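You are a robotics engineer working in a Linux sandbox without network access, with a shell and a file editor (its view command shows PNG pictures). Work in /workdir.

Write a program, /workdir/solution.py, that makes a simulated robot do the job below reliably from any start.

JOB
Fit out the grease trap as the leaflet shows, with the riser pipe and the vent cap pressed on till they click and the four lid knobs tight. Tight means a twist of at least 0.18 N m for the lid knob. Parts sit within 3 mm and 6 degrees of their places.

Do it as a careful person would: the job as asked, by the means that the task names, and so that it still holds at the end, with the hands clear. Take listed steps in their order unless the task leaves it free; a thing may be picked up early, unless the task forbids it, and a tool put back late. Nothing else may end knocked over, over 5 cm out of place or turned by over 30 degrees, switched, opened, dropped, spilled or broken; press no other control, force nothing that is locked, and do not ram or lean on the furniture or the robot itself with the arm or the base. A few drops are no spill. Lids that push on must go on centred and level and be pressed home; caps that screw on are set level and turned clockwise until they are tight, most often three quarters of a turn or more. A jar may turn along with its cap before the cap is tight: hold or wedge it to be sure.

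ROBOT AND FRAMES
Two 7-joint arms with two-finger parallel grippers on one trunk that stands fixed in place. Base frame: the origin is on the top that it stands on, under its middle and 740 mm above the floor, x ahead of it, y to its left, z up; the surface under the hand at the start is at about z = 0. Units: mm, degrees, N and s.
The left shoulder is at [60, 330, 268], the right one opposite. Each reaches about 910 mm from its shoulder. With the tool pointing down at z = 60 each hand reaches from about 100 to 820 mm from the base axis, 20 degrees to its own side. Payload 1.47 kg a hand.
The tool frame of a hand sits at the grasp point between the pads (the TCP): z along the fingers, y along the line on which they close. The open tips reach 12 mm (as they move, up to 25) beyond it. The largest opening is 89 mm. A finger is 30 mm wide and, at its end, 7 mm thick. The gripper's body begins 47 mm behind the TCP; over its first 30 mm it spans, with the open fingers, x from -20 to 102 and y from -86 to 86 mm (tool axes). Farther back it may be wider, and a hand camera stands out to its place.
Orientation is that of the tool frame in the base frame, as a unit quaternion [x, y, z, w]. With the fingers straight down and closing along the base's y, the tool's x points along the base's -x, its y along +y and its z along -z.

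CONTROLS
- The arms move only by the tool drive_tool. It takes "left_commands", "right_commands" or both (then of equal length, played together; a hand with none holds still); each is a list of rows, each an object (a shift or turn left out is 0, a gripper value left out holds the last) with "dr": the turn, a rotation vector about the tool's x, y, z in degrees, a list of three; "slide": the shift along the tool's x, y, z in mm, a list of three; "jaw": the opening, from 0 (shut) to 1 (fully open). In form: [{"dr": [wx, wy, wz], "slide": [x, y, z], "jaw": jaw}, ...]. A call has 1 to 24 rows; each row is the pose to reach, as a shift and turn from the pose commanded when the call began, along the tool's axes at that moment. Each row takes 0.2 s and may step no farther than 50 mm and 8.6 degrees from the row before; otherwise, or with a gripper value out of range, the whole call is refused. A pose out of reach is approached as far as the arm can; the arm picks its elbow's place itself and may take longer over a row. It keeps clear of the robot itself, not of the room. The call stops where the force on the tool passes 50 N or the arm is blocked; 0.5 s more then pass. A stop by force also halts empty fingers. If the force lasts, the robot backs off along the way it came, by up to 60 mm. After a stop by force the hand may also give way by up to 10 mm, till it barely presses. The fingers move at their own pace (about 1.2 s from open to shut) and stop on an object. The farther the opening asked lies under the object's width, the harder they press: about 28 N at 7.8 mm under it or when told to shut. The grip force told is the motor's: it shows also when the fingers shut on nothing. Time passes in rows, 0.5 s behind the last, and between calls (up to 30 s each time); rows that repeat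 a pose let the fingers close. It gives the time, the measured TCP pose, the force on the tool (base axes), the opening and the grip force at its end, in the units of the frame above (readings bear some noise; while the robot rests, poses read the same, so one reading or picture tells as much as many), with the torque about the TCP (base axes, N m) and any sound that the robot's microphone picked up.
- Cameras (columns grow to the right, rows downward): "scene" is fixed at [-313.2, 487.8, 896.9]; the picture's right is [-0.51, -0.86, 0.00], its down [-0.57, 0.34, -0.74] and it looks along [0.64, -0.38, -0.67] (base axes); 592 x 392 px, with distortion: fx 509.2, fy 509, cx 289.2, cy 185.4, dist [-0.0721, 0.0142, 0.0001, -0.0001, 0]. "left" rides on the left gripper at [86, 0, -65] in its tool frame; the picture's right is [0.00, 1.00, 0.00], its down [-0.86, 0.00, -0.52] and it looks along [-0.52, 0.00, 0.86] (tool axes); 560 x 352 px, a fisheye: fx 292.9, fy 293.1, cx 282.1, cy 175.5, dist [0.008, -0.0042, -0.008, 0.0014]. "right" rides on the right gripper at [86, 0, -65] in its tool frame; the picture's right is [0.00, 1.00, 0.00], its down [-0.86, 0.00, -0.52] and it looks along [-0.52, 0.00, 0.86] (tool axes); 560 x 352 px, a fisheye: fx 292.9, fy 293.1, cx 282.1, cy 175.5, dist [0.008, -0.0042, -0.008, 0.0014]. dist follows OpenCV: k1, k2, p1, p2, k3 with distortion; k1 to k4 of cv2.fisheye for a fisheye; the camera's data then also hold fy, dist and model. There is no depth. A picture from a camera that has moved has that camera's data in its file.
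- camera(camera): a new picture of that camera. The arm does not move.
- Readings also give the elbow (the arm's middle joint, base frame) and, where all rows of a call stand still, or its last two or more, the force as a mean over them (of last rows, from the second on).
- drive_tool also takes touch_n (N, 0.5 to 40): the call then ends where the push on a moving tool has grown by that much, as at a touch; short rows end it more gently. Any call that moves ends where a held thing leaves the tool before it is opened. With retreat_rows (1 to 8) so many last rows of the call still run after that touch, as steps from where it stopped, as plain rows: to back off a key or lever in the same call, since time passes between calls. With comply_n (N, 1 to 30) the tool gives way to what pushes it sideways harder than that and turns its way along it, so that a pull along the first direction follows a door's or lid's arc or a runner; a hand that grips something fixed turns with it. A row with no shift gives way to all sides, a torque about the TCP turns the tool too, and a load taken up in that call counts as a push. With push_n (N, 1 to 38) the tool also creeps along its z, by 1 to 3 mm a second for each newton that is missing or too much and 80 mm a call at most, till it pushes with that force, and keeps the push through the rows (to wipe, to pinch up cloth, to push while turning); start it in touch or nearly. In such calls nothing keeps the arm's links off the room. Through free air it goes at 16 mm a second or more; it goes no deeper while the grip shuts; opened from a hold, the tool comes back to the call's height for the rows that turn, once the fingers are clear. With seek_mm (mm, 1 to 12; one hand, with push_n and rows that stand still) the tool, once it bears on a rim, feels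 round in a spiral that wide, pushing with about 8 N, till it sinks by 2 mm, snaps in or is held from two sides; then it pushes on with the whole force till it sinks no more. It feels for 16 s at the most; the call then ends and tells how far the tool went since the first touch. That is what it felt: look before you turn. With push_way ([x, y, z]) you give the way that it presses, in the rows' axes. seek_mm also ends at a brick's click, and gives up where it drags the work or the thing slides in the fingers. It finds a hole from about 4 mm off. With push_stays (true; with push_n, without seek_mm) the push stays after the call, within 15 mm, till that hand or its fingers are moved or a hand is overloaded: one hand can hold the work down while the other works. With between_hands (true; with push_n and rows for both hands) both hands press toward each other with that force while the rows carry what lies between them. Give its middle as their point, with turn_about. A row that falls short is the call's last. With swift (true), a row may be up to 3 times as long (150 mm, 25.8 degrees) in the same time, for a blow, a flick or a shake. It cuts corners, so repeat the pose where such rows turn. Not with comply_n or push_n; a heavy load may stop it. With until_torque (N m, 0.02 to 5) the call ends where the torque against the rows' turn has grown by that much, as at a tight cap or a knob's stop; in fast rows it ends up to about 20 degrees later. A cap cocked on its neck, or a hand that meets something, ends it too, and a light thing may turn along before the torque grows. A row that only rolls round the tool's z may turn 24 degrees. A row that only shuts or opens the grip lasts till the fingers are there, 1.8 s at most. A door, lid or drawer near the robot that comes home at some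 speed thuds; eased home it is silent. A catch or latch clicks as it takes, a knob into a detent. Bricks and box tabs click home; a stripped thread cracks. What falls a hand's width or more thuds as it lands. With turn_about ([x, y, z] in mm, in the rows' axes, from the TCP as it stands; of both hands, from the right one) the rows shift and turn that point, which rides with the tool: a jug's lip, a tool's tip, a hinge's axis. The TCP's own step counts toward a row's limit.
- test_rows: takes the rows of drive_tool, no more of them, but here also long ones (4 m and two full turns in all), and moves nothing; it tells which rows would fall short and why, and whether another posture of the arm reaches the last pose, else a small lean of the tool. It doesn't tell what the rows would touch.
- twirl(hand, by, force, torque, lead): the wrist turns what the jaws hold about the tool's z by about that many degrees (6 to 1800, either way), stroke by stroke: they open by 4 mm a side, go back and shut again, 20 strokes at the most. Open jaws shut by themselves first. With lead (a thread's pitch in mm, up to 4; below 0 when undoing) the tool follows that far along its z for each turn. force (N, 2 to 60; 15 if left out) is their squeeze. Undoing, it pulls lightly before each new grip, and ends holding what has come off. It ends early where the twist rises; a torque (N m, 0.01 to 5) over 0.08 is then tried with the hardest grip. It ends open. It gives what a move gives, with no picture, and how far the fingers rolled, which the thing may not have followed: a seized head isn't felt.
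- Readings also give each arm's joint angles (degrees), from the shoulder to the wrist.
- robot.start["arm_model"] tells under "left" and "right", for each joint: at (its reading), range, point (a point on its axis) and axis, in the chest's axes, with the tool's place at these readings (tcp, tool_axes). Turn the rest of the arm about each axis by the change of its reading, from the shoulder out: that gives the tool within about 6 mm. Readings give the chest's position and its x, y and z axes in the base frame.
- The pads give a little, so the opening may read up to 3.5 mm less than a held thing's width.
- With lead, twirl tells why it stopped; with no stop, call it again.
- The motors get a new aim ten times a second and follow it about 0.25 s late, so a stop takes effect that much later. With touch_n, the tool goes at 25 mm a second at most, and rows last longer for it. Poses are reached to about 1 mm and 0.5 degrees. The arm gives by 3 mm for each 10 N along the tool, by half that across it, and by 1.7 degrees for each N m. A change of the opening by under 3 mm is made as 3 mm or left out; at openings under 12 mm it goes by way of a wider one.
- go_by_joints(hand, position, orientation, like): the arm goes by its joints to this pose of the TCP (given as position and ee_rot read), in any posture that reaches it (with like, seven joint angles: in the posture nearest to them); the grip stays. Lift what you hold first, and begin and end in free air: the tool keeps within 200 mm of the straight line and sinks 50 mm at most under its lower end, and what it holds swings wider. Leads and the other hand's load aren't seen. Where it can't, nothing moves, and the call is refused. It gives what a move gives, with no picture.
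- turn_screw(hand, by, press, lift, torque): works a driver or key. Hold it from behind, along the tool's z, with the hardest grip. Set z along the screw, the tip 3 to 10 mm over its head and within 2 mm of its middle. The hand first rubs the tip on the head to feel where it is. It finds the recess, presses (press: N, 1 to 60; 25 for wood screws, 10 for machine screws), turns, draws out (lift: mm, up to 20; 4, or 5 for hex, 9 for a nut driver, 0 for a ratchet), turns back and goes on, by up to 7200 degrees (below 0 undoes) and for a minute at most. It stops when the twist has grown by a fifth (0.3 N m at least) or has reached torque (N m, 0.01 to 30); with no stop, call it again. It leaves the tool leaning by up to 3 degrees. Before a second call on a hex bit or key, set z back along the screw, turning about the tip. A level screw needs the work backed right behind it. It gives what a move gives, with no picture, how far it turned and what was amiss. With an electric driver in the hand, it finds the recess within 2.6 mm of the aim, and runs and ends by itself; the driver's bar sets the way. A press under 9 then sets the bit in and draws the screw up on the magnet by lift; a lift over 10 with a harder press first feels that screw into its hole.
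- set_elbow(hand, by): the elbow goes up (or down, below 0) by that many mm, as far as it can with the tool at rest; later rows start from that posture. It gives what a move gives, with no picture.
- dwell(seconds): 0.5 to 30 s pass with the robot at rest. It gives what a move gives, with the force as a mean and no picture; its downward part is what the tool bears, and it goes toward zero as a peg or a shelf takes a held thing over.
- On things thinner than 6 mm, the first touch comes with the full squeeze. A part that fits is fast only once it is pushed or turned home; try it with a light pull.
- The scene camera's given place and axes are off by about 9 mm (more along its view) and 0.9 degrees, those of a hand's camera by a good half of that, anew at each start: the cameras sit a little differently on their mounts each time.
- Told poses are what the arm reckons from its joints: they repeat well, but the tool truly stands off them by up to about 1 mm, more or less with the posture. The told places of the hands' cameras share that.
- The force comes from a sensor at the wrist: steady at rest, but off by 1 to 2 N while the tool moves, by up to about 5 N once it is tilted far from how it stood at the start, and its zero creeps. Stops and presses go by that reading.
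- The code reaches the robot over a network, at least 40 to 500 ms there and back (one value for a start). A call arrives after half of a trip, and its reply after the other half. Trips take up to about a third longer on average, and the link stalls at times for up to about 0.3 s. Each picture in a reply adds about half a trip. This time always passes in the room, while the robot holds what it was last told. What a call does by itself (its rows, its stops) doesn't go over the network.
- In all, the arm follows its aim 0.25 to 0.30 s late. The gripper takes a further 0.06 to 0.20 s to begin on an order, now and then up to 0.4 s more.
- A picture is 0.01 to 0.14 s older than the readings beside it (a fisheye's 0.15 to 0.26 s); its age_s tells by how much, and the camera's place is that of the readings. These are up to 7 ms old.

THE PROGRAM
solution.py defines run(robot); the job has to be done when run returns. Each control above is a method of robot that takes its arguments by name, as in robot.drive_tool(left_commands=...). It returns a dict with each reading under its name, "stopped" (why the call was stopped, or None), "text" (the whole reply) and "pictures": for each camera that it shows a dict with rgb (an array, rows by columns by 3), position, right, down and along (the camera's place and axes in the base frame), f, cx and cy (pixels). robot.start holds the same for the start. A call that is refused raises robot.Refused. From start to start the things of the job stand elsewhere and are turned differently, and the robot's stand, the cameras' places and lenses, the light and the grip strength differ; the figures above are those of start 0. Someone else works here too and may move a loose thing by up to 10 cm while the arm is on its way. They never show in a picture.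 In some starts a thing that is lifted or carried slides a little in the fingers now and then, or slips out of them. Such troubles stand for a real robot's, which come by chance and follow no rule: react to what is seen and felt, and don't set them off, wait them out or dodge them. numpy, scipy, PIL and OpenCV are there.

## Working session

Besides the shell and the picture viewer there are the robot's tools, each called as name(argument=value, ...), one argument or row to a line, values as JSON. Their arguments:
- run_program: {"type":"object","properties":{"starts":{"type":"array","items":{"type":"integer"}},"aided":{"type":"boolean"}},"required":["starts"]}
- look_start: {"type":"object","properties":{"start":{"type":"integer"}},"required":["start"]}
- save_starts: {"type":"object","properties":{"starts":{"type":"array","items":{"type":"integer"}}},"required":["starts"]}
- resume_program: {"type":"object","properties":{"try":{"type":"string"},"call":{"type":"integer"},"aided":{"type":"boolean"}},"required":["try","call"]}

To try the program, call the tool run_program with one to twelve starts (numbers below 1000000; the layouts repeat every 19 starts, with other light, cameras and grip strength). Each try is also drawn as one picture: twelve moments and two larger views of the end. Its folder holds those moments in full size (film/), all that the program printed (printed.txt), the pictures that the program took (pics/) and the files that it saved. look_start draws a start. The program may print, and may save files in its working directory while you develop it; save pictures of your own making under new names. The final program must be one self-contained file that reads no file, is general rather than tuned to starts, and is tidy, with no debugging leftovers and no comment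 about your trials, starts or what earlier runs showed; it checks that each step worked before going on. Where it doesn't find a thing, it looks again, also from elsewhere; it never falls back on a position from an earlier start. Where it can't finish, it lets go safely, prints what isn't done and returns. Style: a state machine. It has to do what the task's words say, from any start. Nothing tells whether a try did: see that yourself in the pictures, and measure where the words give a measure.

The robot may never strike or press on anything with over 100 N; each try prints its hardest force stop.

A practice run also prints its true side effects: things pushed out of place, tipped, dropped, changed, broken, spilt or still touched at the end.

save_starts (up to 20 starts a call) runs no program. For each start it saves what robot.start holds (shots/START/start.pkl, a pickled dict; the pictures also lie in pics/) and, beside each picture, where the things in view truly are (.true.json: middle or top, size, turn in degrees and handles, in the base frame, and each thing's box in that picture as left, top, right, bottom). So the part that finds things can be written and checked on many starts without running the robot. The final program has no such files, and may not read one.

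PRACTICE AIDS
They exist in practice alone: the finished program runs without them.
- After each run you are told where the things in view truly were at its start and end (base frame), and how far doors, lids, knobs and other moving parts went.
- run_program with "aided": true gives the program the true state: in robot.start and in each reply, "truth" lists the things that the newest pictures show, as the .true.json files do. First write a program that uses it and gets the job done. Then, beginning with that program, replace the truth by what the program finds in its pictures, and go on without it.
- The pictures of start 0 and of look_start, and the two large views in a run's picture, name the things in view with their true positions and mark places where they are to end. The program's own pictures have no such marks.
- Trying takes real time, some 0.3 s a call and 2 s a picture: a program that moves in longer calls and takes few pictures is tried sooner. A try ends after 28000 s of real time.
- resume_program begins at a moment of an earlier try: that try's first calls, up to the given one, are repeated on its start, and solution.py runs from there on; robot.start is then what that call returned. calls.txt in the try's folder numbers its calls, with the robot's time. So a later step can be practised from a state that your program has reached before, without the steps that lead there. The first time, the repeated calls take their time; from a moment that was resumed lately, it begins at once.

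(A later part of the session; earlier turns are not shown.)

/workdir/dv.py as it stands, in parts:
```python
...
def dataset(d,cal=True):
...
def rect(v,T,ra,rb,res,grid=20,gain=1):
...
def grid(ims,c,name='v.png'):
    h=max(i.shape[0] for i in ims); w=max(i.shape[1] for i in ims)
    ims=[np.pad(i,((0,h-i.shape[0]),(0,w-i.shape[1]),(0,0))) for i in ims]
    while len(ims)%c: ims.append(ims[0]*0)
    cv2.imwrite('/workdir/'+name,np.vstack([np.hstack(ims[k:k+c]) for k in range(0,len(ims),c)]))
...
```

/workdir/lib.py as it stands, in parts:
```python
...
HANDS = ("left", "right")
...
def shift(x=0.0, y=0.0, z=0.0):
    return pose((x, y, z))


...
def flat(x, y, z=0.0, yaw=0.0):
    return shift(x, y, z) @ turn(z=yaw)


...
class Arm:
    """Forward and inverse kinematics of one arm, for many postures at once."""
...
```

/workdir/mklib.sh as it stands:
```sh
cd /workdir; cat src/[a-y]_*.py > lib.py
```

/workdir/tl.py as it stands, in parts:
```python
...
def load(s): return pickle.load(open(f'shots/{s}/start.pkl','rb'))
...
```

```bash
cd /workdir && cat det2.py det3.py dv.py x_hand.py devlog.py rl.py
```

```text
from dv import *
FIX=[cylinder(50,(0,330),60,s*330) for s in(-1,1)]+[cylinder(64,(0,12),60,s*330) for s in(-1,1)]+[cylinder(48,(0,85)),box((-100,75),30,(80,110))]
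for d in [DS[int(i)] for i in sys.argv[1:]] or DS:
    V,c,truth,_=dataset(d); S=[v for v in V if v.tag=='survey']
    t0=time.time(); known=list(FIX); masks=[v.clear_pixels(FIX) for v in S]; print(d)
    share,seen=overhead(S,masks,['wood','green','orange'],0)
    g=plane_grid(0,CELL); e=(share-0.45)*seen
    ys=best_run(e[(g[:,0,0]>-30)&(g[:,0,0]<220)].sum(0)); xs=best_run(e[:,ys].sum(1))
    region=np.zeros(share.shape); region[xs,ys]=1; print('  table',g[xs,ys][0,0,:2],g[xs,ys][-1,-1,:2],end=' ')
    for n,signs in SIGNS.items():
        m=MODELS[n]; tt=[t for t in truth if NM.get(t['name'])==n]
        tr=np.array([t['centre'] for t in tt]); out=[]
        for sg in signs:
            for sc,P in spot(sg,S,masks,0 if n in('tank','leaflet') else 4,region,7 if n=='knob' else 2):
                G=[P@A for A in sg.attitudes]; vs=best_views(m,G[0],S,known,6)
                if not vs: continue
                F=match(m,G,vs,known,PLANAR if n in('tank','leaflet') else LEVEL if n in('knob','cap') else FREE)
                out.append((sc*F[0][1],sc,F[0][1],F[0][0],F[1][1] if len(F)>1 else 0))
        out.sort(key=lambda o:-o[0]); k=4 if n=='knob' else 1
        def desc(o):
            C=apply(o[3],m.middle); i=np.linalg.norm(tr-C,axis=1).argmin()
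            return '%.2f*%.2f(%.2f) e%.1f %s'%(o[1],o[2],o[4],np.linalg.norm(tr[i]-C),'y%.0f'%wrap(heading(o[3][:3,0])-tt[i]['yaw']) if n in('tank','lid') else 't%.0f'%(tilt(o[3])-tt[i]['tilt']))
        print(n+':',' | '.join(desc(o) for o in out[:k]),'// %.2f*%.2f'%out[k][1:3] if len(out)>k else '',end='; ')
        for o in out[:k]:
            so=moved(m.solids,o[3]); known+=so; masks=[a*v.clear_pixels(so) for a,v in zip(masks,S)]
    print('   time',round(time.time()-t0,1))
from dv import *
def mid(m,T): return apply(T,m.middle)
for d in DS:
    V,c,truth,_=dataset(d); S=[v for v in V if v.tag=='survey']; print(d)
    for t in truth:
        n=NM.get(t['name'])
        if n not in('riser','knob','cap'): continue
        m=MODELS[n]; C=np.array(t['centre']); Cs=[v for v in V if v.tag=='close' and np.linalg.norm(v.eye[:3,3]-C)<260 and v.sees(C[None])[0]]
        Cs=sorted(Cs,key=lambda v:np.linalg.norm(v.eye[:3,3]-C))[:2]
        if len(Cs)<2: continue
        G=[flat(C[0]+2,C[1]-2,4,yw)@A for sg in SIGNS[n] for A in sg.attitudes for yw in ([0] if n!='riser' or len(sg.half)==1 else range(0,180,30))]
        F=match(m,G,Cs,[],FREE if n=='riser' else LEVEL)
        print('  ',n,t['tilt'],' '.join('%.2f/%d'%(s,tilt(T)) for T,s in F),'err',(mid(m,F[0][0])-C).round(1),end='' if n=='riser' else '\n')
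        if n=='riser':
            e,w,l=socket_evidence(F[0][0],Cs,[]); print(' ev %.2f'%e,np.array(w),np.array(l),heading(F[0][0][:3,2]).__round__(),t['yaw'])
import os; os.system('sh /workdir/mklib.sh')
from lib import *
from rl import readlog
import pickle,time,sys
np.set_printoptions(suppress=True,precision=2,linewidth=170)
def tool_of(r,h): return pose(r[h+'_position'],Rotation.from_quat(r[h+'_ee_rot']).as_matrix())
def dataset(d,cal=True):
    L=readlog(d); cams={h:Camera(L[0][2]['pictures'][h]) for h in HANDS}; V=[]; note={}; truth=None
    for n,k,r in L:
        if 'left_position' in r: last=r
        if n=='note':
            note=k
            if k['tag']=='truth': truth=k['things']
        if n=='camera' and k['camera'] in HANDS:
            h=k['camera']; v=View(cams[h],r['pictures'][h]['rgb'],tool_of(last,h),last[h+'_opening']); v.hand=h; v.note=note; v.tag=note.get('tag'); v.truth=r.get('truth'); V.append(v)
    if cal:
        f=d+'/cal.pkl'
        if not os.path.exists(f):
            for h in HANDS: calibrate(cams[h],[v for v in V if v.hand==h and v.tag=='survey'])
            pickle.dump({h:(c.mount,c.gains) for h,c in cams.items()},open(f,'wb'))
        for h,(m,g) in pickle.load(open(f,'rb')).items(): cams[h].mount,cams[h].gains=m,g
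    return V,cams,truth,L
def six(T): return np.r_[T[:3,3],rotvec(T)]
DS=[f'runs/007_start{s}' for s in [0,1,3,4,5,6,7,10,13,17]]
def rect(v,T,ra,rb,res,grid=20,gain=1):
    # plane z=0 of T
    A,B=np.meshgrid(np.arange(ra[0],ra[1],res*np.sign(ra[1]-ra[0])),np.arange(rb[0],rb[1],res*np.sign(rb[1]-rb[0])))
    uv=v.project(apply(T,np.stack([A,B,0*A],-1))).astype(np.float32)
    im=cv2.remap(v.rgb,uv,None,cv2.INTER_CUBIC)[...,::-1].copy()
    im=(255*(im/255.)**(1/gain)).astype(np.uint8); ov=im.copy()
    for x in range(-1000,1000,grid):
        i=np.argmin(abs(A[0]-x))
        if abs(A[0,i]-x)<res: cv2.line(ov,(i,0),(i,9999),(255,255,0),1); cv2.putText(im,str(x),(i+1,10),0,0.33,(0,0,255),1)
        i=np.argmin(abs(B[:,0]-x))
        if abs(B[i,0]-x)<res: cv2.line(ov,(0,i),(9999,i),(255,255,0),1); cv2.putText(im,str(x),(0,i-1),0,0.33,(0,0,255),1)
    return cv2.addWeighted(im,0.8,ov,0.2,0)
def grid(ims,c,name='v.png'):
    h=max(i.shape[0] for i in ims); w=max(i.shape[1] for i in ims)
    ims=[np.pad(i,((0,h-i.shape[0]),(0,w-i.shape[1]),(0,0))) for i in ims]
    while len(ims)%c: ims.append(ims[0]*0)
    cv2.imwrite('/workdir/'+name,np.vstack([np.hstack(ims[k:k+c]) for k in range(0,len(ims),c)]))
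def draw(v,items,zoom=3,size=None,centre=None,gain=1.0):
    P=[v.project(apply(T,m.outline(T,v)[:,:3])) for m,T in items]
    A=np.vstack(P) if P else np.zeros((0,2))
    if centre is None: centre=(A.min(0)+A.max(0))/2 if len(A) else np.array([280,176])
    if size is None: size=(np.ptp(A,axis=0)+16) if len(A) else (100,100)
    size=np.array(size,float)*np.ones(2); o=np.array(centre)-size/2
    im=cv2.warpAffine(v.rgb[...,::-1],np.array([[zoom,0,-o[0]*zoom],[0,zoom,-o[1]*zoom]]),tuple((size*zoom).astype(int)),flags=cv2.INTER_CUBIC)
    im=(255*(im/255.)**(1/gain)).astype(np.uint8)
    for k,p in enumerate(P):
        for x,y in (p-o)*zoom: cv2.circle(im,(int(x*16),int(y*16)),12,[(255,0,255),(0,255,0),(255,255,0)][k%3],-1,cv2.LINE_AA,4)
    return im
def fitdims(make,p,T,views,freedom,reaches=(4,3,2,2,1.5),sig=3.0):
    # make(params)->Model ; joint fit of dims and pose (world-frame twist about T origin)
    names=list(p); x=np.r_[[p[n] for n in names],np.zeros(6)].astype(float); x0=x.copy(); n=len(names)
    P=lambda x: pose(T[:3,3])@twist(x[n:])@pose(rotation=T[:3,:3])
    def alledges(x,v):
        m=make(**dict(zip(names,x))); eye=apply(inv(P(x)),v.eye[:3,3])
        return placed(P(x),np.vstack([m.edges]+[flanks(b,eye,1e9) if 0 else np.vstack([flanks(b,eye,b.half[2]*2/8.01)]) for b in m.barrels])),m
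    for reach in reaches:
        data=[]
        for v in views:
            E,m=alledges(x,v); seen=v.sees(E[:,:3])
            for s in moved(m.solids,P(x)): seen&=~s.hides(E[:,:3],v.eye[:3,3],-0.45)
            if seen.sum()>5: data.append((v,seen,*search_edges(v,v.tones,E[seen],reach)))
        def res(x): return np.concatenate([np.sum((v.project(alledges(x,v)[0][seen,:3])-f)*nn,1)*np.sqrt(s) for v,seen,f,nn,s in data]+[(x-x0)[:n]/sig,x[n:]/(np.array(freedom)+1e-4)/3])
        r=least_squares(res,x,loss='soft_l1',f_scale=0.3,max_nfev=6); x=r.x
    print({a:round(float(b),2) for a,b in zip(names,x)},'pose',P(x)[:3,3],rotvec(P(x)),'res',np.median(abs(r.fun)).round(2))
    return make(**dict(zip(names,x))),P(x)
def L(a,b,n): 
    return line(a,b,np.linalg.norm(np.subtract(a,b))/(n+.01))
def RC(x,y,z,n,m,x0=0):
    c=[(x0-x,-y,z),(x0+x,-y,z),(x0+x,y,z),(x0-x,y,z)]
    return np.vstack([L(c[i-1],c[i],n if i%2 else m) for i in range(4)])
def WF(x,y,z0,z1,n,m,k):
    return np.vstack([RC(x,y,z0,n,m),RC(x,y,z1,n,m)]+[L((a*x,b*y,z0),(a*x,b*y,z1),k) for a in(-1,1) for b in (-1,1)])
NM={'grease trap tank':'tank','inlet baffle':'inlet baffle','outlet baffle':'outlet baffle','strainer basket':'basket','trap lid':'lid','riser pipe':'riser','lid knob':'knob','vent cap':'cap','leaflet':'leaflet'}


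class Hand:
    def __init__(self, robot, name):
        self.robot, self.name = robot, name
        self.arm = Arm(robot.start, name)
        self.camera = Camera(robot.start["pictures"][name])
        self.read(robot.start)
    def read(self, reply):
        get = lambda key: np.array(reply[f"{self.name}_{key}"], float)
        self.tool = pose(get("position"), Rotation.from_quat(get("ee_rot")).as_matrix())
        self.joints, self.opening = get("joint angles"), float(get("opening"))
        self.force, self.moment = get("ft_force"), get("moment")
        self.reply = reply
        return reply
    def rows(self, goal, step=40.0):
        change = inv(self.tool) @ goal
        slide, dr = change[:3, 3], rotvec(change)
        count = int(min(24, max(1, np.ceil(np.linalg.norm(slide) / step), np.ceil(np.linalg.norm(dr) / 8))))
        return [{"slide": list(slide * k / count), "dr": list(dr * k / count)} for k in range(1, count + 1)]
    def drive(self, rows, **options):
        return self.read(self.robot.drive_tool(**{f"{self.name}_commands": rows}, **options))
    def move(self, goal, step=40.0, **options):
        return self.drive(self.rows(goal, step), **options)
    def fine(self, goal):
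        self.move(goal); self.rest()
        for _ in range(2):
            e=inv(self.tool)@goal
            if np.linalg.norm(e[:3,3])<0.25 and np.linalg.norm(rotvec(e))<0.12: break
            self.move(goal); self.rest()
    def jaw(self, opening):
        return self.drive([{"jaw": float(np.clip(opening / FULL_OPENING, 0, 1))}])
    def rest(self, seconds=0.5):
        return self.read(self.robot.dwell(seconds=seconds))
    def swing(self, T):
        for q in self.arm.postures(T)[:3]:
            try: return self.read(self.robot.go_by_joints(hand=self.name,position=list(T[:3,3]),orientation=list(Rotation.from_matrix(T[:3,:3]).as_quat()),like=list(q)))
            except self.robot.Refused as e: print('refused',e)
        raise RuntimeError('no posture %s'%T[:3,3])
    def snap(self,tag):
        self.rest(); self.robot.note(tag); self.robot.camera(camera=self.name)
    def park(self): self.swing(tool_pose((60,self.arm.side*680,400),self.arm.side*-90))
    def say(self,tag,full=False):
        r=self.reply
        print(tag,'t',r['time_s'],np.round(self.tool[:3,3],1),'F',self.force,'M',self.moment,'op',self.opening,'gf',r[self.name+'_grasp_force'],'stop',str(r['stopped']).split('; the comm')[0],{k:v for k,v in r.items() if not k.startswith(('left_','right_','chest')) and k not in('text','stopped','time_s','pictures','truth') and 'joints allow' not in k and 'stopped in' not in k})
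        if full: print('   TEXT',[l for l in r['text'].split('\n') if not l.startswith(('left_','right_','chest','time_s'))])
import pickle as _pickle
class Logged:
    def __init__(s,robot):
        s._r=robot; s.start=robot.start; s.Refused=robot.Refused; s._log=[('start',{},robot.start)]
    def __getattr__(s,name):
        f=getattr(s._r,name)
        def call(**kw):
            try: r=f(**kw)
            except s._r.Refused as e:
                s._log.append((name,kw,{'refused':str(e)})); raise
            s._log.append((name,kw,r)); return r
        return call
    def note(s,tag,**kw): s._log.append(('note',dict(tag=tag,**kw),{}))
    def save(s):
        out=[]
        for n,k,r in s._log:
            r=dict(r)
            if r.get('pictures'):
                r['pictures']={c:dict(p,rgb=cv2.imencode('.png',p['rgb'])[1]) for c,p in r['pictures'].items()}
            out.append((n,k,r))
        _pickle.dump(out,open('log.pkl','wb'))
import pickle,cv2,numpy as np
def readlog(d):
    L=pickle.load(open(d+'/log.pkl','rb'))
    for n,k,r in L:
        for c,p in (r.get('pictures') or {}).items(): p['rgb']=cv2.imdecode(p['rgb'],1)
    return L
```

View /workdir/start0/pics/000_scene.png

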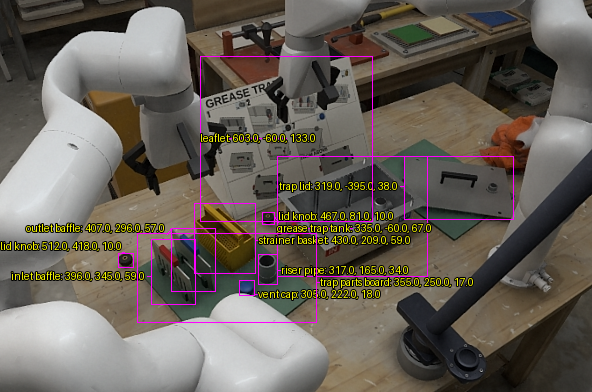

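```bash
cd /workdir && cat t_man1.py t_man2.py; ls shots/0 shots/0/pics; cat shots/0/pics/000_scene.true.json | head -c 3000
```

```text
def run(robot):
    robot=Logged(robot)
    try: go(robot)
    finally: robot.save()
def go(robot):
    Lh,Rh=Hand(robot,'left'),Hand(robot,'right')
    Rh.park()
    h=Lh; K=flat(335,-60,0,-90)
    def at(p,yaw,w,depth): # tool pose with finger tips 'depth' below point p at opening w
        return tool_pose((p[0],p[1],p[2]-depth+tip_depth(w)),yaw)
    def up(z): h.move(raised(h.tool,z-h.tool[2,3]))
    def pick(p,yaw,w,depth,op):
        G=at(p,yaw,w,depth); h.swing(raised(G,280-G[2,3])); h.jaw(op); h.fine(raised(G,45)); h.snap('pre'); h.fine(G); h.say('at'); h.jaw(0); h.say('grip',1); h.snap('grip'); h.move(raised(G,30),15); up(300); h.snap('held'); h.say('held')
        return inv(G)
    # riser
    pick((317,165,60),180,37,22,56)
    G=at(apply(K,(90,0,68.5+52)),90,37,22)
    h.swing(raised(G,300-G[2,3])); h.snap('over'); h.fine(raised(G,10)); h.snap('near'); h.say('near')
    h.move(raised(G,-25),5,touch_n=4); h.say('touch',1)
    h.drive([{}]*3,push_n=20,seek_mm=4); h.say('seek',1); h.snap('seeked')
    h.drive([{}]*10,push_n=38); h.say('push',1); h.snap('pushed'); h.say('after')
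    h.move(raised(h.tool,5),2); h.say('pull',1)
    h.jaw(50); up(200); h.snap('done'); up(300)
    # baffles
    for p,x,H,yaw,yaw2 in (((396.4,344.9,110),-45,102,192,180),((406.6,296.1,106),50,98,192,180)):
        pick(p,yaw,12,14,30)
        G=at(apply(K,(x,0,12+H)),yaw2,12,14)
        h.swing(raised(G,300-G[2,3])); h.snap('over'); h.fine(raised(G,112)); h.snap('near'); h.say('near')
        h.move(raised(G,-6),10,touch_n=5); h.say('touch',1); print('want',G[2,3])
        h.jaw(20); up(200); h.snap('done'); up(300)
    pick((430.4,209.3,109),192,12,14,34)
    G=at(apply(K,(-86,0,12+101)),180,12,14)
    h.swing(raised(G,300-G[2,3])); h.snap('over'); h.fine(raised(G,112)); h.snap('near'); h.say('near')
    h.move(raised(G,-6),10,touch_n=5); h.say('touch',1); print('want',G[2,3])
    h.jaw(24); up(200); h.snap('done'); up(300)
    h.park()
    h=Rh
    pick((318.9,-395.2,57),-131.5,11,14,40)
    G=at(apply(K,(0,0,118+39)),-90,11,14)
    h.swing(raised(G,300-G[2,3])); h.snap('over'); h.fine(raised(G,24)); h.snap('near'); h.say('near')
    h.move(raised(G,-6),5,touch_n=5); h.say('touch',1); print('want',G[2,3])
    if h.tool[2,3]>G[2,3]+3:
        h.drive([{}]*3,push_n=10,seek_mm=4); h.say('seek',1)
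    h.jaw(30); up(230); h.snap('done'); up(300)
    h.park()
    h=Lh
    pick((511.8,417.5,20),200,28,12,46)
    G=at(apply(K,(-100,85,134+20)),180,28,12)
    h.swing(raised(G,300-G[2,3])); h.snap('over'); h.fine(raised(G,10)); h.snap('near'); h.say('near')
    h.move(raised(G,-15),5,touch_n=4); h.say('touch',1); print('want',G[2,3])
    h.drive([{}]*3,push_n=8,seek_mm=3); h.say('seek',1); h.snap('seeked')
    for k in range(3):
        h.read(robot.twirl(hand='left',by=1080,force=20,torque=0.25,lead=1.0)); h.say('twirl',1); h.snap('twirled')
    up(300)
    pick((305.1,221.5,27),180,30,13,48)
    G=at(apply(K,(90,0,118+17.5+19)),90,30,13)
    h.swing(raised(G,300-G[2,3])); h.snap('over'); h.fine(raised(G,10)); h.snap('near'); h.say('near')
    h.move(raised(G,-20),5,touch_n=4); h.say('touch',1); print('want',G[2,3])
    h.drive([{}]*3,push_n=20,seek_mm=4); h.say('seek',1); h.snap('seeked')
    h.jaw(45); up(230); h.snap('done'); up(300)
def run(robot):
    robot=Logged(robot)
    try: go(robot)
    finally: robot.save()
def go(robot):
    import pickle
    s=pickle.load(open('/workdir/shots/0/start.pkl','rb'))
    robot.start={**s,**{k:v for k,v in robot.start.items() if k!='pictures'}}
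    Lh,Rh=Hand(robot,'left'),Hand(robot,'right')
    h=Lh; K=flat(335,-60,0,-90)
    def at(p,yaw,w,depth): # tool pose with finger tips 'depth' below point p at opening w
        return tool_pose((p[0],p[1],p[2]-depth+tip_depth(w)),yaw)
    def up(z): h.move(raised(h.tool,z-h.tool[2,3]))
    def look(name,p):
        h.rest(); robot.note('look'); r=robot.camera(camera=h.name)
        t=min([t for t in r['truth'] if t['name']==name],key=lambda t:np.linalg.norm(np.subtract(t['centre'][:2],p[:2])))
        print('   truth',name,t['centre'],t['yaw'],t['tilt']); return (t['centre'][0],t['centre'][1],t['foot_top_z'][1])
    def pick(name,p,yaw,w,depth,op):
        G=at(p,yaw,w,depth); h.swing(raised(G,250-G[2,3])); h.jaw(op); p=look(name,p); G=at(p,yaw,w,depth); h.fine(raised(G,45)); p=look(name,p); G=at(p,yaw,w,depth); h.move(raised(G,45)); h.fine(G); h.jaw(0); h.say('grip'); h.move(raised(G,30),15); up(250); look(name,p)
    for n,(p,yaw,st,off) in enumerate([((441,484,20),200,(-100,85),(0,0)),((467,80,20),135,(-100,-85),(1.5,0)),((237,443,20),180,(100,85),(0,3)),((199,313,28),180,(100,-85),(0,0))]):
        pick('lid knob',p,yaw,28,11,46)
        q=apply(K,(*st,134+20)); G=shift(*off)@at(q,150,28,11)
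        h.swing(raised(G,250-G[2,3])); h.fine(raised(G,8)); look('lid knob',q)
        h.move(raised(G,-15),5,touch_n=3); h.say('touch'); print('entered',G[2,3]-h.tool[2,3]); look('lid knob',q)
        if n==2: h.drive([{}]*3,push_n=8,seek_mm=4); h.say('seek'); look('lid knob',q)
        if n==1: h.drive([{}]*5,push_n=5); h.say('push'); look('lid knob',q)
        for k in range(3):
            r=h.read(robot.twirl(hand='left',by=[1800,720,1800,1800][n],force=[20,20,15,28][n],torque=[0.25,0.25,0.3,0.22][n],lead=1.0)); h.say('twirl',1); look('lid knob',q)
            if r['fingers rolled']<650 or r['stopped']: break
        h.jaw(0); h.say('shut')
        h.drive([{'dr':[0,0,k*1.5]} for k in range(1,17)],until_torque=0.22); h.say('proof'); print(bearing(h.tool)); look('lid knob',q)
        h.jaw(45); up(250)
    pick('vent cap',(305.1,221.5,27),180,30,13,48)
    q=apply(K,(90,0,118+17.5+19)); G=at(q,90,30,13)
    h.swing(raised(G,250-G[2,3])); h.fine(raised(G,10))
    h.move(raised(G,-20),5,touch_n=4); h.say('touch'); print('entered',G[2,3]-h.tool[2,3]); look('vent cap',q)
    for f in (10,18,26,34,38):
        h.drive([{}]*6,push_n=f); h.say('push %d'%f); snap='heard' in h.reply; look('vent cap',q)
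        if snap: break
    h.jaw(45); up(230); look('vent cap',q)
shots/0:
pics
start.pkl

shots/0/pics:
000_left.json
000_left.png
000_left.true.json
000_right.json
000_right.png
000_right.true.json
000_scene.json
000_scene.png
000_scene.true.json
{"time_s": 0.0, "things": [{"name": "grease trap tank", "centre": [335.0, -60.0, 67.0], "size": [310.0, 192.0, 134.0], "yaw": -90.0, "tilt": 0, "foot_top_z": [0.0, 134.0], "box": [277, 156, 427, 276]}, {"name": "inlet baffle", "centre": [396.0, 345.0, 59.0], "size": [12.0, 142.0, 102.0], "yaw": -78.0, "tilt": 0, "foot_top_z": [8.0, 110.0], "box": [151, 239, 195, 304]}, {"name": "outlet baffle", "centre": [407.0, 296.0, 57.0], "size": [12.0, 142.0, 98.0], "yaw": -78.0, "tilt": 0, "foot_top_z": [8.0, 106.0], "box": [171, 228, 215, 291]}, {"name": "strainer basket", "centre": [430.0, 209.0, 59.0], "size": [66.0, 126.0, 101.0], "yaw": -78.0, "tilt": 0, "foot_top_z": [8.0, 109.0], "box": [194, 203, 255, 273]}, {"name": "trap lid", "centre": [319.0, -395.0, 38.0], "size": [270.0, 192.0, 39.0], "yaw": -131.0, "tilt": 0, "foot_top_z": [18.0, 57.0], "box": [404, 156, 513, 219]}, {"name": "riser pipe", "centre": [317.0, 165.0, 34.0], "size": [40.0, 38.0, 52.0], "yaw": -78.0, "tilt": 0, "foot_top_z": [8.0, 60.0], "box": [258, 254, 277, 284]}, {"name": "lid knob", "centre": [512.0, 418.0, 10.0], "size": [28.0, 28.0, 20.0], "yaw": 38.0, "tilt": 0, "foot_top_z": [0.0, 20.0], "box": [118, 253, 133, 267]}, {"name": "lid knob", "centre": [236.0, 443.0, 10.0], "size": [28.0, 28.0, 20.0], "yaw": -21.0, "tilt": 0, "foot_top_z": [0.0, 20.0]}, {"name": "lid knob", "centre": [199.0, 313.0, 18.0], "size": [28.0, 28.0, 20.0], "yaw": -61.0, "tilt": 0, "foot_top_z": [8.0, 28.0]}, {"name": "lid knob", "centre": [467.0, 81.0, 10.0], "size": [28.0, 28.0, 20.0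], "yaw": 60.0, "tilt": 0, "foot_top_z": [0.0, 20.0], "box": [262, 212, 274, 224]}, {"name": "vent cap", "centre": [305.0, 222.0, 18.0], "size": [30.0, 30.0, 19.0], "yaw": 53.0, "tilt": 0, "foot_top_z": [8.0, 27.0], "box": [239, 280, 254, 295]}, {"name": "leaflet", "centre": [603.0, -60.0, 133.0], "size": [420.0, 193.0, 265.0], "yaw": -90.0, "tilt": 0, "foot_top_z": [0.0, 265.0], "box": [200, 56, 372, 221]}, {"name": "trap parts board", "centre": [355.0, 250.0, 17.0], "size": [250.0, 310.0, 33.0], "yaw": -78.0, "tilt": 0, "foot_top_z": [0.0, 33.0], "box": [137, 233, 316, 322]}]}
```

```bash
cd /workdir && cat tl.py | head -30; python3 - <<'E'
import json,glob
for s in range(19):
    th={}
    for f in glob.glob(f'shots/{s}/pics/*.true.json'):
        for t in json.load(open(f))['things']: th[(t['name'],tuple(t['centre']))]=t
    o=[]
    for (n,c),t in sorted(th.items()):
        o.append('%s(%d,%d,%d y%d%s)'%(n.replace('grease trap ','').replace('lid knob','k').replace(' baffle','').replace('strainer ','').replace('trap ','').replace(' pipe','').replace('vent ','').replace('parts ',''),*c,t['yaw'],' t%d'%t['tilt'] if t['tilt'] else ''))
    print(s,' '.join(o))
E
```

```text
import pickle, json, numpy as np, cv2
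def load(s): return pickle.load(open(f'shots/{s}/start.pkl','rb'))
def truth(s):
    out={}
    for c in ['scene','left','right']:
        for t in json.load(open(f'shots/{s}/pics/000_{c}.true.json'))['things']:
            out[(t['name'],tuple(t['centre']))]=t
    return list(out.values())
0 tank(335,-60,67 y-90) inlet(396,345,59 y-78) leaflet(603,-60,133 y-90) k(199,313,18 y-61) k(236,443,10 y-21) k(467,81,10 y60) k(512,418,10 y38) outlet(407,296,57 y-78) riser(317,165,34 y-78) basket(430,209,59 y-78) lid(319,-395,38 y-131) board(355,250,17 y-78) cap(305,222,18 y53)
1 tank(335,240,67 y-90) inlet(396,645,59 y-78) leaflet(613,207,133 y-91) k(35,551,10 y61) k(153,724,10 y64) k(274,499,18 y-71) k(287,701,10 y-167) outlet(407,596,57 y-78) riser(256,762,19 y91 t92) basket(430,509,59 y-78) lid(286,-107,38 y-24) lid board(344,-72,9 y-85) cap(280,571,18 y-93)
2 tank(285,-210,67 y-90) inlet(347,195,59 y-78) leaflet(557,-232,133 y-89) k(45,228,10 y-79) k(166,270,10 y96) k(174,112,18 y48) k(298,23,18 y-172) outlet(357,146,57 y-78) riser(137,-68,19 y-81 t92) basket(380,59,59 y-78) lid(262,-589,38 y-3) lid board(276,-558,9 y-89) board(305,100,17 y-78) cap(271,81,18 y56)Traceback (most recent call last):
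  File "<stdin>", line 8, in <module>
KeyError: 'yaw'
```

```bash
cd /workdir && python3 - <<'E'
import json,glob
for s in range(3,19):
    th={}
    for f in glob.glob(f'shots/{s}/pics/*.true.json'):
        for t in json.load(open(f))['things']: th[(t['name'],tuple(t['centre']))]=t
    o=[]
    for (n,c),t in sorted(th.items()):
        o.append('%s(%d,%d,%d y%d%s)'%(n.replace('grease trap ','').replace('lid knob','k').replace(' baffle','').replace('strainer ','').replace('trap ','').replace(' pipe','').replace('vent ','').replace('parts ',''),*c,t.get('yaw',999),' t%d'%t['tilt'] if t.get('tilt') else ''))
    print(s,' '.join(o))
E
ls runs; cat runs/010_start38/calls.txt | head -20; ls runs/010_start38
```

```text
3 tank(335,-160,67 y-90) inlet(396,245,59 y-78) leaflet(607,-167,133 y-91) k(233,181,18 y117) k(322,375,10 y112) k(338,22,18 y-6) k(457,76,18 y52) outlet(407,196,57 y-78) riser(478,150,27 y-122 t92) snapper wheel stem(928,-275,169 y999) basket(212,300,55 y61 t4) tile snapper lever(887,-592,291 y999) lid(308,-507,38 y87) lid board(324,-494,9 y-87) board(355,150,17 y-78) cap(304,102,18 y-31)
4 tank(285,-210,67 y-90) inlet(347,195,59 y-78) leaflet(560,-213,133 y-90) k(36,-116,10 y-44) k(75,228,10 y94) k(210,-37,18 y-16) k(233,279,10 y-134) outlet(357,146,57 y-78) riser(418,-74,19 y-4 t92) basket(380,59,59 y-78) lid(275,-533,38 y-132) lid board(304,-512,9 y-82) board(305,100,17 y-78) cap(242,93,18 y-84)
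5 tank(285,-210,67 y-90) inlet(346,195,59 y-78) leaflet(553,-210,133 y-90) k(18,-96,10 y42) k(179,60,18 y82) k(182,300,10 y166) k(214,205,18 y18) outlet(357,146,57 y-78) riser(114,180,23 y55 t83) basket(380,59,59 y-78) lid(219,-584,37 y1 t6) lid board(286,-540,9 y-82) board(305,100,17 y-78) cap(247,97,18 y-78)
6 tank(335,340,67 y-90) inlet(397,745,59 y-78) leaflet(620,331,133 y-91) k(63,670,10 y64) k(218,703,18 y-85) k(266,833,10 y-148) k(351,522,18 y177) orange work t-shirt(312,-268,44 y999) outlet(407,696,57 y-78) riser(167,481,19 y121 t92) basket(449,632,59 y105) lid(249,19,37 y-27 t6) lid board(320,45,9 y-85) cap(330,636,18 y26)
7 tank(335,-210,67 y-90) inlet(397,195,59 y-78) leaflet(610,-214,133 y-91) k(30,117,10 y-137) k(117,250,10 y162) k(172,-35,10 y-74) k(363,259,10 y-87) outlet(407,146,57 y-78) riser(523,45,26 y63 t94) basket(439,44,59 y24) lid(276,-511,38 y8) lid board(332,-511,9 y-88) board(355,100,17 y-78) cap(297,97,18 y-78)
8 tank(335,-160,67 y-90) inlet(397,245,59 y-78) leaflet(612,-161,133 y-88) k(16,128,10 y-112) k(259,218,18 y103) k(339,317,10 y-110) k(434,366,10 y58) outlet(407,196,57 y-78) riser(327,38,27 y-46 t92) basket(460,112,59 y-175) lid(328,-492,38 y4) board(355,150,17 y-78) cap(332,116,18 y7)
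9 tank(335,-160,67 y-90) inlet(397,245,59 y-78) leaflet(606,-183,133 y-90) k(154,237,10 y99) k(178,30,10 y-1) k(347,66,18 y55) k(562,232,10 y-53) outlet(407,196,57 y-78) riser(278,347,19 y121 t92) basket(430,109,59 y-78) lid(305,-492,38 y14) lid board(305,-492,9 y-76) board(355,150,17 y-78) cap(297,147,18 y-78)
10 tank(335,-60,67 y-90) inlet(396,345,59 y-78) leaflet(603,-60,133 y-90) k(159,355,13 y-134 t90) k(161,102,10 y-102) k(368,459,10 y-179) k(470,153,18 y-64) outlet(407,296,57 y-78) riser(278,149,27 y1 t92) basket(430,209,59 y-78) lid(399,-404,38 y-1) board(355,250,17 y-78) cap(335,230,18 y-88)
11 tank(335,-210,67 y-90) inlet(397,195,59 y-78) leaflet(603,-210,133 y-90) k(105,174,10 y-178) k(187,253,10 y-10) k(463,-67,10 y-26) k(497,279,10 y-15) outlet(407,146,57 y-78) riser(96,-65,19 y99 t92) basket(430,59,59 y-78) lid(297,-555,38 y-172) lid board(310,-520,9 y-80) board(355,100,17 y-78) cap(305,60,18 y-90)
12 tank(310,-92,67 y179) inlet(397,345,59 y-78) leaflet(603,-60,133 y-90) k(206,309,18 y-70) k(348,72,10 y2) k(373,445,10 y-100) k(433,76,10 y161) outlet(407,296,57 y-78) riser(271,298,27 y-49 t92) basket(431,209,59 y-78) lid(332,-424,38 y-174) board(356,250,17 y-78) cap(297,247,18 y-78)
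13 tank(295,131,67 y175) inlet(397,545,59 y-78) leaflet(603,140,133 y-90) k(73,246,10 y23) k(79,542,10 y55) k(279,508,18 y-23) k(309,336,18 y-103) outlet(407,496,57 y-78) riser(340,655,19 y132 t92) basket(410,367,59 y108) lid(320,-157,38 y14) lid board(320,-157,9 y-76) board(356,450,17 y-78) cap(303,389,18 y-85)
14 tank(335,-10,67 y-90) inlet(394,398,59 y-79) leaflet(612,-11,133 y-88) k(157,468,10 y97) k(250,389,18 y-177) k(251,182,18 y99) k(455,526,10 y-25) outlet(404,349,57 y-79) riser(305,207,27 y-88 t92) basket(475,283,59 y-88) lid(295,-374,38 y-171) board(352,303,17 y-79) cap(287,295,18 y-156)
15 tank(335,-160,67 y-90) inlet(396,245,59 y-78) leaflet(605,-172,133 y-91) k(42,199,10 y56) k(194,216,18 y143) k(282,356,10 y-131) k(336,364,10 y-114) outlet(407,196,57 y-78) riser(316,23,27 y-163 t92) basket(430,109,59 y-78) lid(314,-495,38 y-4) board(355,150,17 y-78) cap(297,147,18 y-78)
16 tank(285,-210,67 y-90) inlet(347,195,59 y-78) leaflet(553,-210,133 y-90) k(95,236,10 y111) k(135,-68,10 y12) k(262,-28,18 y-132) k(359,297,10 y-157) outlet(357,146,57 y-78) riser(217,277,19 y-43 t92) basket(380,59,59 y-78) lid(235,-556,38 y-166) board(305,100,17 y-78) cap(273,73,18 y-160)
17 tank(287,-54,67 y-8) inlet(397,345,59 y-78) leaflet(603,-60,133 y-90) k(121,116,10 y-26) k(258,303,18 y-70) k(261,356,18 y72) k(336,164,18 y-19) outlet(407,296,57 y-78) riser(501,451,19 y-158 t92) basket(431,209,59 y-78) lid(369,-355,38 y-173) lid board(328,-335,9 y-85) board(356,250,17 y-78) cap(297,247,18 y-78)
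18 tank(335,-160,67 y-90) inlet(397,245,59 y-78) leaflet(603,-160,133 y-90) k(126,-2,10 y-157) k(243,249,18 y100) k(271,196,18 y-34) k(430,378,10 y-48) outlet(407,196,57 y-78) riser(249,52,27 y151 t92) basket(430,109,59 y-78) lid(344,-492,38 y109) board(355,150,17 y-78) cap(321,106,18 y126)
002_start12
003_start0
004_start0
005_start0
006_start2
007_start0
007_start1
007_start10
007_start13
007_start17
007_start3
007_start4
007_start5
007_start6
007_start7
008_start0
009_start38
010_start38
011_start38
012_start38
013_start38
1 3.9 s go_by_joints
2 7.5 s go_by_joints
3 9.3 s drive_tool
4 11.3 s drive_tool
5 12.7 s dwell
6 13.8 s drive_tool
7 15.3 s dwell
8 16.4 s drive_tool
9 18.0 s dwell
10 19.4 s dwell
11 19.9 s camera
12 21.4 s drive_tool
13 22.9 s dwell
14 24.1 s drive_tool
15 25.7 s dwell
16 26.9 s drive_tool
17 28.3 s dwell
18 30.1 s drive_tool
19 31.5 s dwell
20 31.9 s camera
cal.pkl
calls.txt
film
film.png
log.pkl
pics
printed.txt
solution.py
```

```bash
cd /workdir && cat > tmp1.py <<'E'
from dv import *
V,c,truth,_=dataset('runs/007_start3'); S=[v for v in V if v.tag=='survey']
grid([v.rgb[...,::-1] for v in [S[2],S[5],S[6],S[7],S[10],S[12]]],2)
print([ (v.hand,v.tool[:3,3].round()) for v in S])
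E
python3 tmp1.py; ls /workdir/pics | head
```

```text
[('left', array([300., 120., 379.])), ('left', array([450.,  -0., 379.])), ('left', array([470., 340., 380.])), ('left', array([421., 679., 380.])), ('left', array([280., 560., 380.])), ('left', array([300., 480., 380.])), ('left', array([330., 100., 380.])), ('left', array([300., 200., 360.])), ('right', array([ 300., -120.,  380.])), ('right', array([451.,   0., 380.])), ('right', array([ 470., -339.,  380.])), ('right', array([ 420., -679.,  380.])), ('right', array([ 280., -560.,  380.])), ('right', array([ 300., -480.,  380.])), ('right', array([ 330., -100.,  380.])), ('right', array([ 300., -200.,  360.]))]
```

View /workdir/v.png

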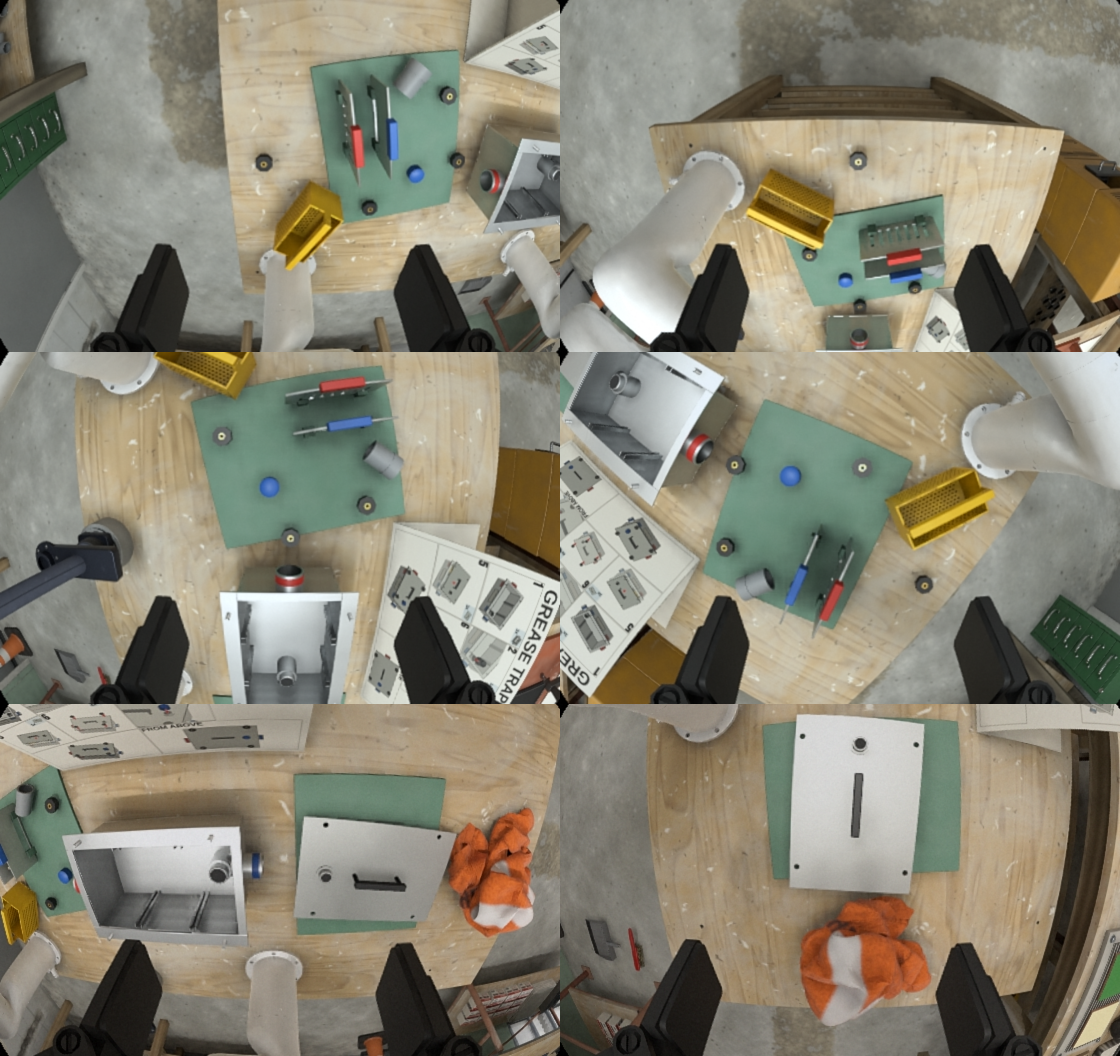

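```bash
cd /workdir && cat > tmp1.py <<'E'
from dv import *
V,c,truth,L=dataset('runs/010_start38',cal=False)
V9,c9,truth9,_=dataset('runs/009_start38')
for h in HANDS: c[h].mount,c[h].gains=c9[h].mount,c9[h].gains
print([(i,v.tag) for i,v in enumerate(V)])
A=Arm(L[0][2],'left'); print(A.low,A.high); print(A.points)
T=flat(396.4,344.9,8,-78)
vs=[v for v in V if v.tag=='held']
grid([rect(vs[2],T@shift(z=25),(-60,110),(-110,110),0.4),rect(vs[3],T@shift(z=0),(-60,110),(-110,110),0.4),vs[4].rgb[...,::-1]],3)
print(truth9[0]); print(L[5][2]['text'])
E
python3 tmp1.py
```

```text
[(0, 'pre'), (1, 'grip'), (2, 'held'), (3, 'over'), (4, 'near'), (5, 'seeked'), (6, 'pushed'), (7, 'done'), (8, 'pre'), (9, 'grip'), (10, 'held'), (11, 'over'), (12, 'near'), (13, 'done'), (14, 'pre'), (15, 'grip'), (16, 'held'), (17, 'over'), (18, 'near'), (19, 'done'), (20, 'pre'), (21, 'grip'), (22, 'held'), (23, 'over'), (24, 'near'), (25, 'done'), (26, 'pre'), (27, 'grip'), (28, 'held'), (29, 'over'), (30, 'near'), (31, 'done'), (32, 'pre'), (33, 'grip'), (34, 'held'), (35, 'over'), (36, 'near'), (37, 'seeked'), (38, 'twirled'), (39, 'twirled'), (40, 'twirled'), (41, 'pre'), (42, 'grip'), (43, 'held'), (44, 'over'), (45, 'near'), (46, 'seeked'), (47, 'done')]
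[-175. -116. -175.   -3. -175.  -95. -175.] [175. 118. 175. 181. 175. 178. 175.]
[[ 60.13 330.08 268.1 ]
 [ 60.13 330.08 268.1 ]
 [-78.02 204.23 493.8 ]
 [-34.82 209.51 523.2 ]
 [298.13 317.08 552.8 ]
 [298.13 317.08 552.8 ]
 [368.64 345.35 455.8 ]]Traceback (most recent call last):
  File "/workdir/tmp1.py", line 10, in <module>
    print(truth9[0]); print(L[5][2]['text'])
          ~~~~~~^^^
TypeError: 'NoneType' object is not subscriptable
```

View /workdir/v.png

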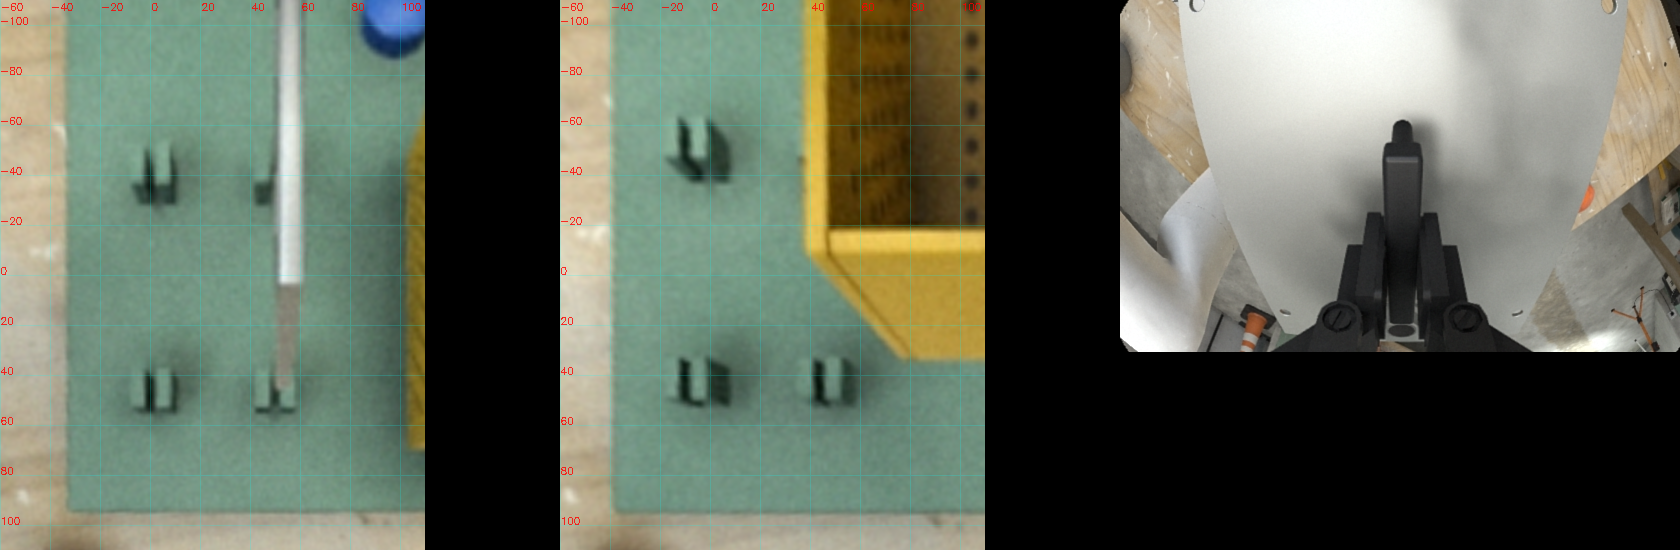

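```bash
cd /workdir && cat > tmp1.py <<'E'
from dv import *
V,c,truth,L=dataset('runs/010_start38',cal=False)
grid([V[i].rgb[...,::-1] for i in (0,4,8,12,24,32,36,45)],2)
print(V[4].truth[:3]); print(L[5][2]['text'])
E
python3 tmp1.py
```

```text
[{'name': 'grease trap tank', 'centre': [335.0, -60.0, 67.0], 'size': [310.0, 192.0, 134.0], 'yaw': -90.0, 'tilt': 0, 'foot_top_z': [0.0, 134.0]}, {'name': 'inlet baffle', 'centre': [397.0, 345.0, 59.0], 'size': [12.0, 142.0, 102.0], 'yaw': -78.0, 'tilt': 0, 'foot_top_z': [8.0, 110.0]}, {'name': 'outlet baffle', 'centre': [407.0, 296.0, 57.0], 'size': [12.0, 142.0, 98.0], 'yaw': -78.0, 'tilt': 0, 'foot_top_z': [8.0, 106.0]}]
time_s: 12.7
left_position: [316.6, 165.1, 108.0]
left_ee_rot: [1.0, 0.001, -0.001, 0.0]
left_ft_force: [0.1, -0.1, 0.2]
left_mean force: [0.17, -0.04, 0.2]
left_moment: [0.02, 0.02, 0.0]
left_opening: 56.0
left_grasp_force: 0.0
left_joint angles: [31.2, -20.9, 1.6, 159.4, 0.9, 41.5, 32.1]
left_elbow: [11.9, 356.9, 561.0]
right_position: [60.6, -680.2, 400.2]
right_ee_rot: [0.708, -0.707, 0.001, -0.002]
right_ft_force: [0.3, 0.2, -0.3]
right_mean force: [0.26, 0.18, -0.31]
right_moment: [-0.03, 0.04, 0.01]
right_opening: 88.8
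right_grasp_force: 0.0
right_joint angles: [-86.7, -22.8, -2.6, 110.9, -0.8, 91.9, 0.9]
right_elbow: [53.9, -265.1, 557.9]
chest position: [0.0, 0.1, 268.1]
chest axes: [[1.0, 0.0, 0.0], [0.0, 1.0, 0.0], [0.0, 0.0, 1.0]]
```

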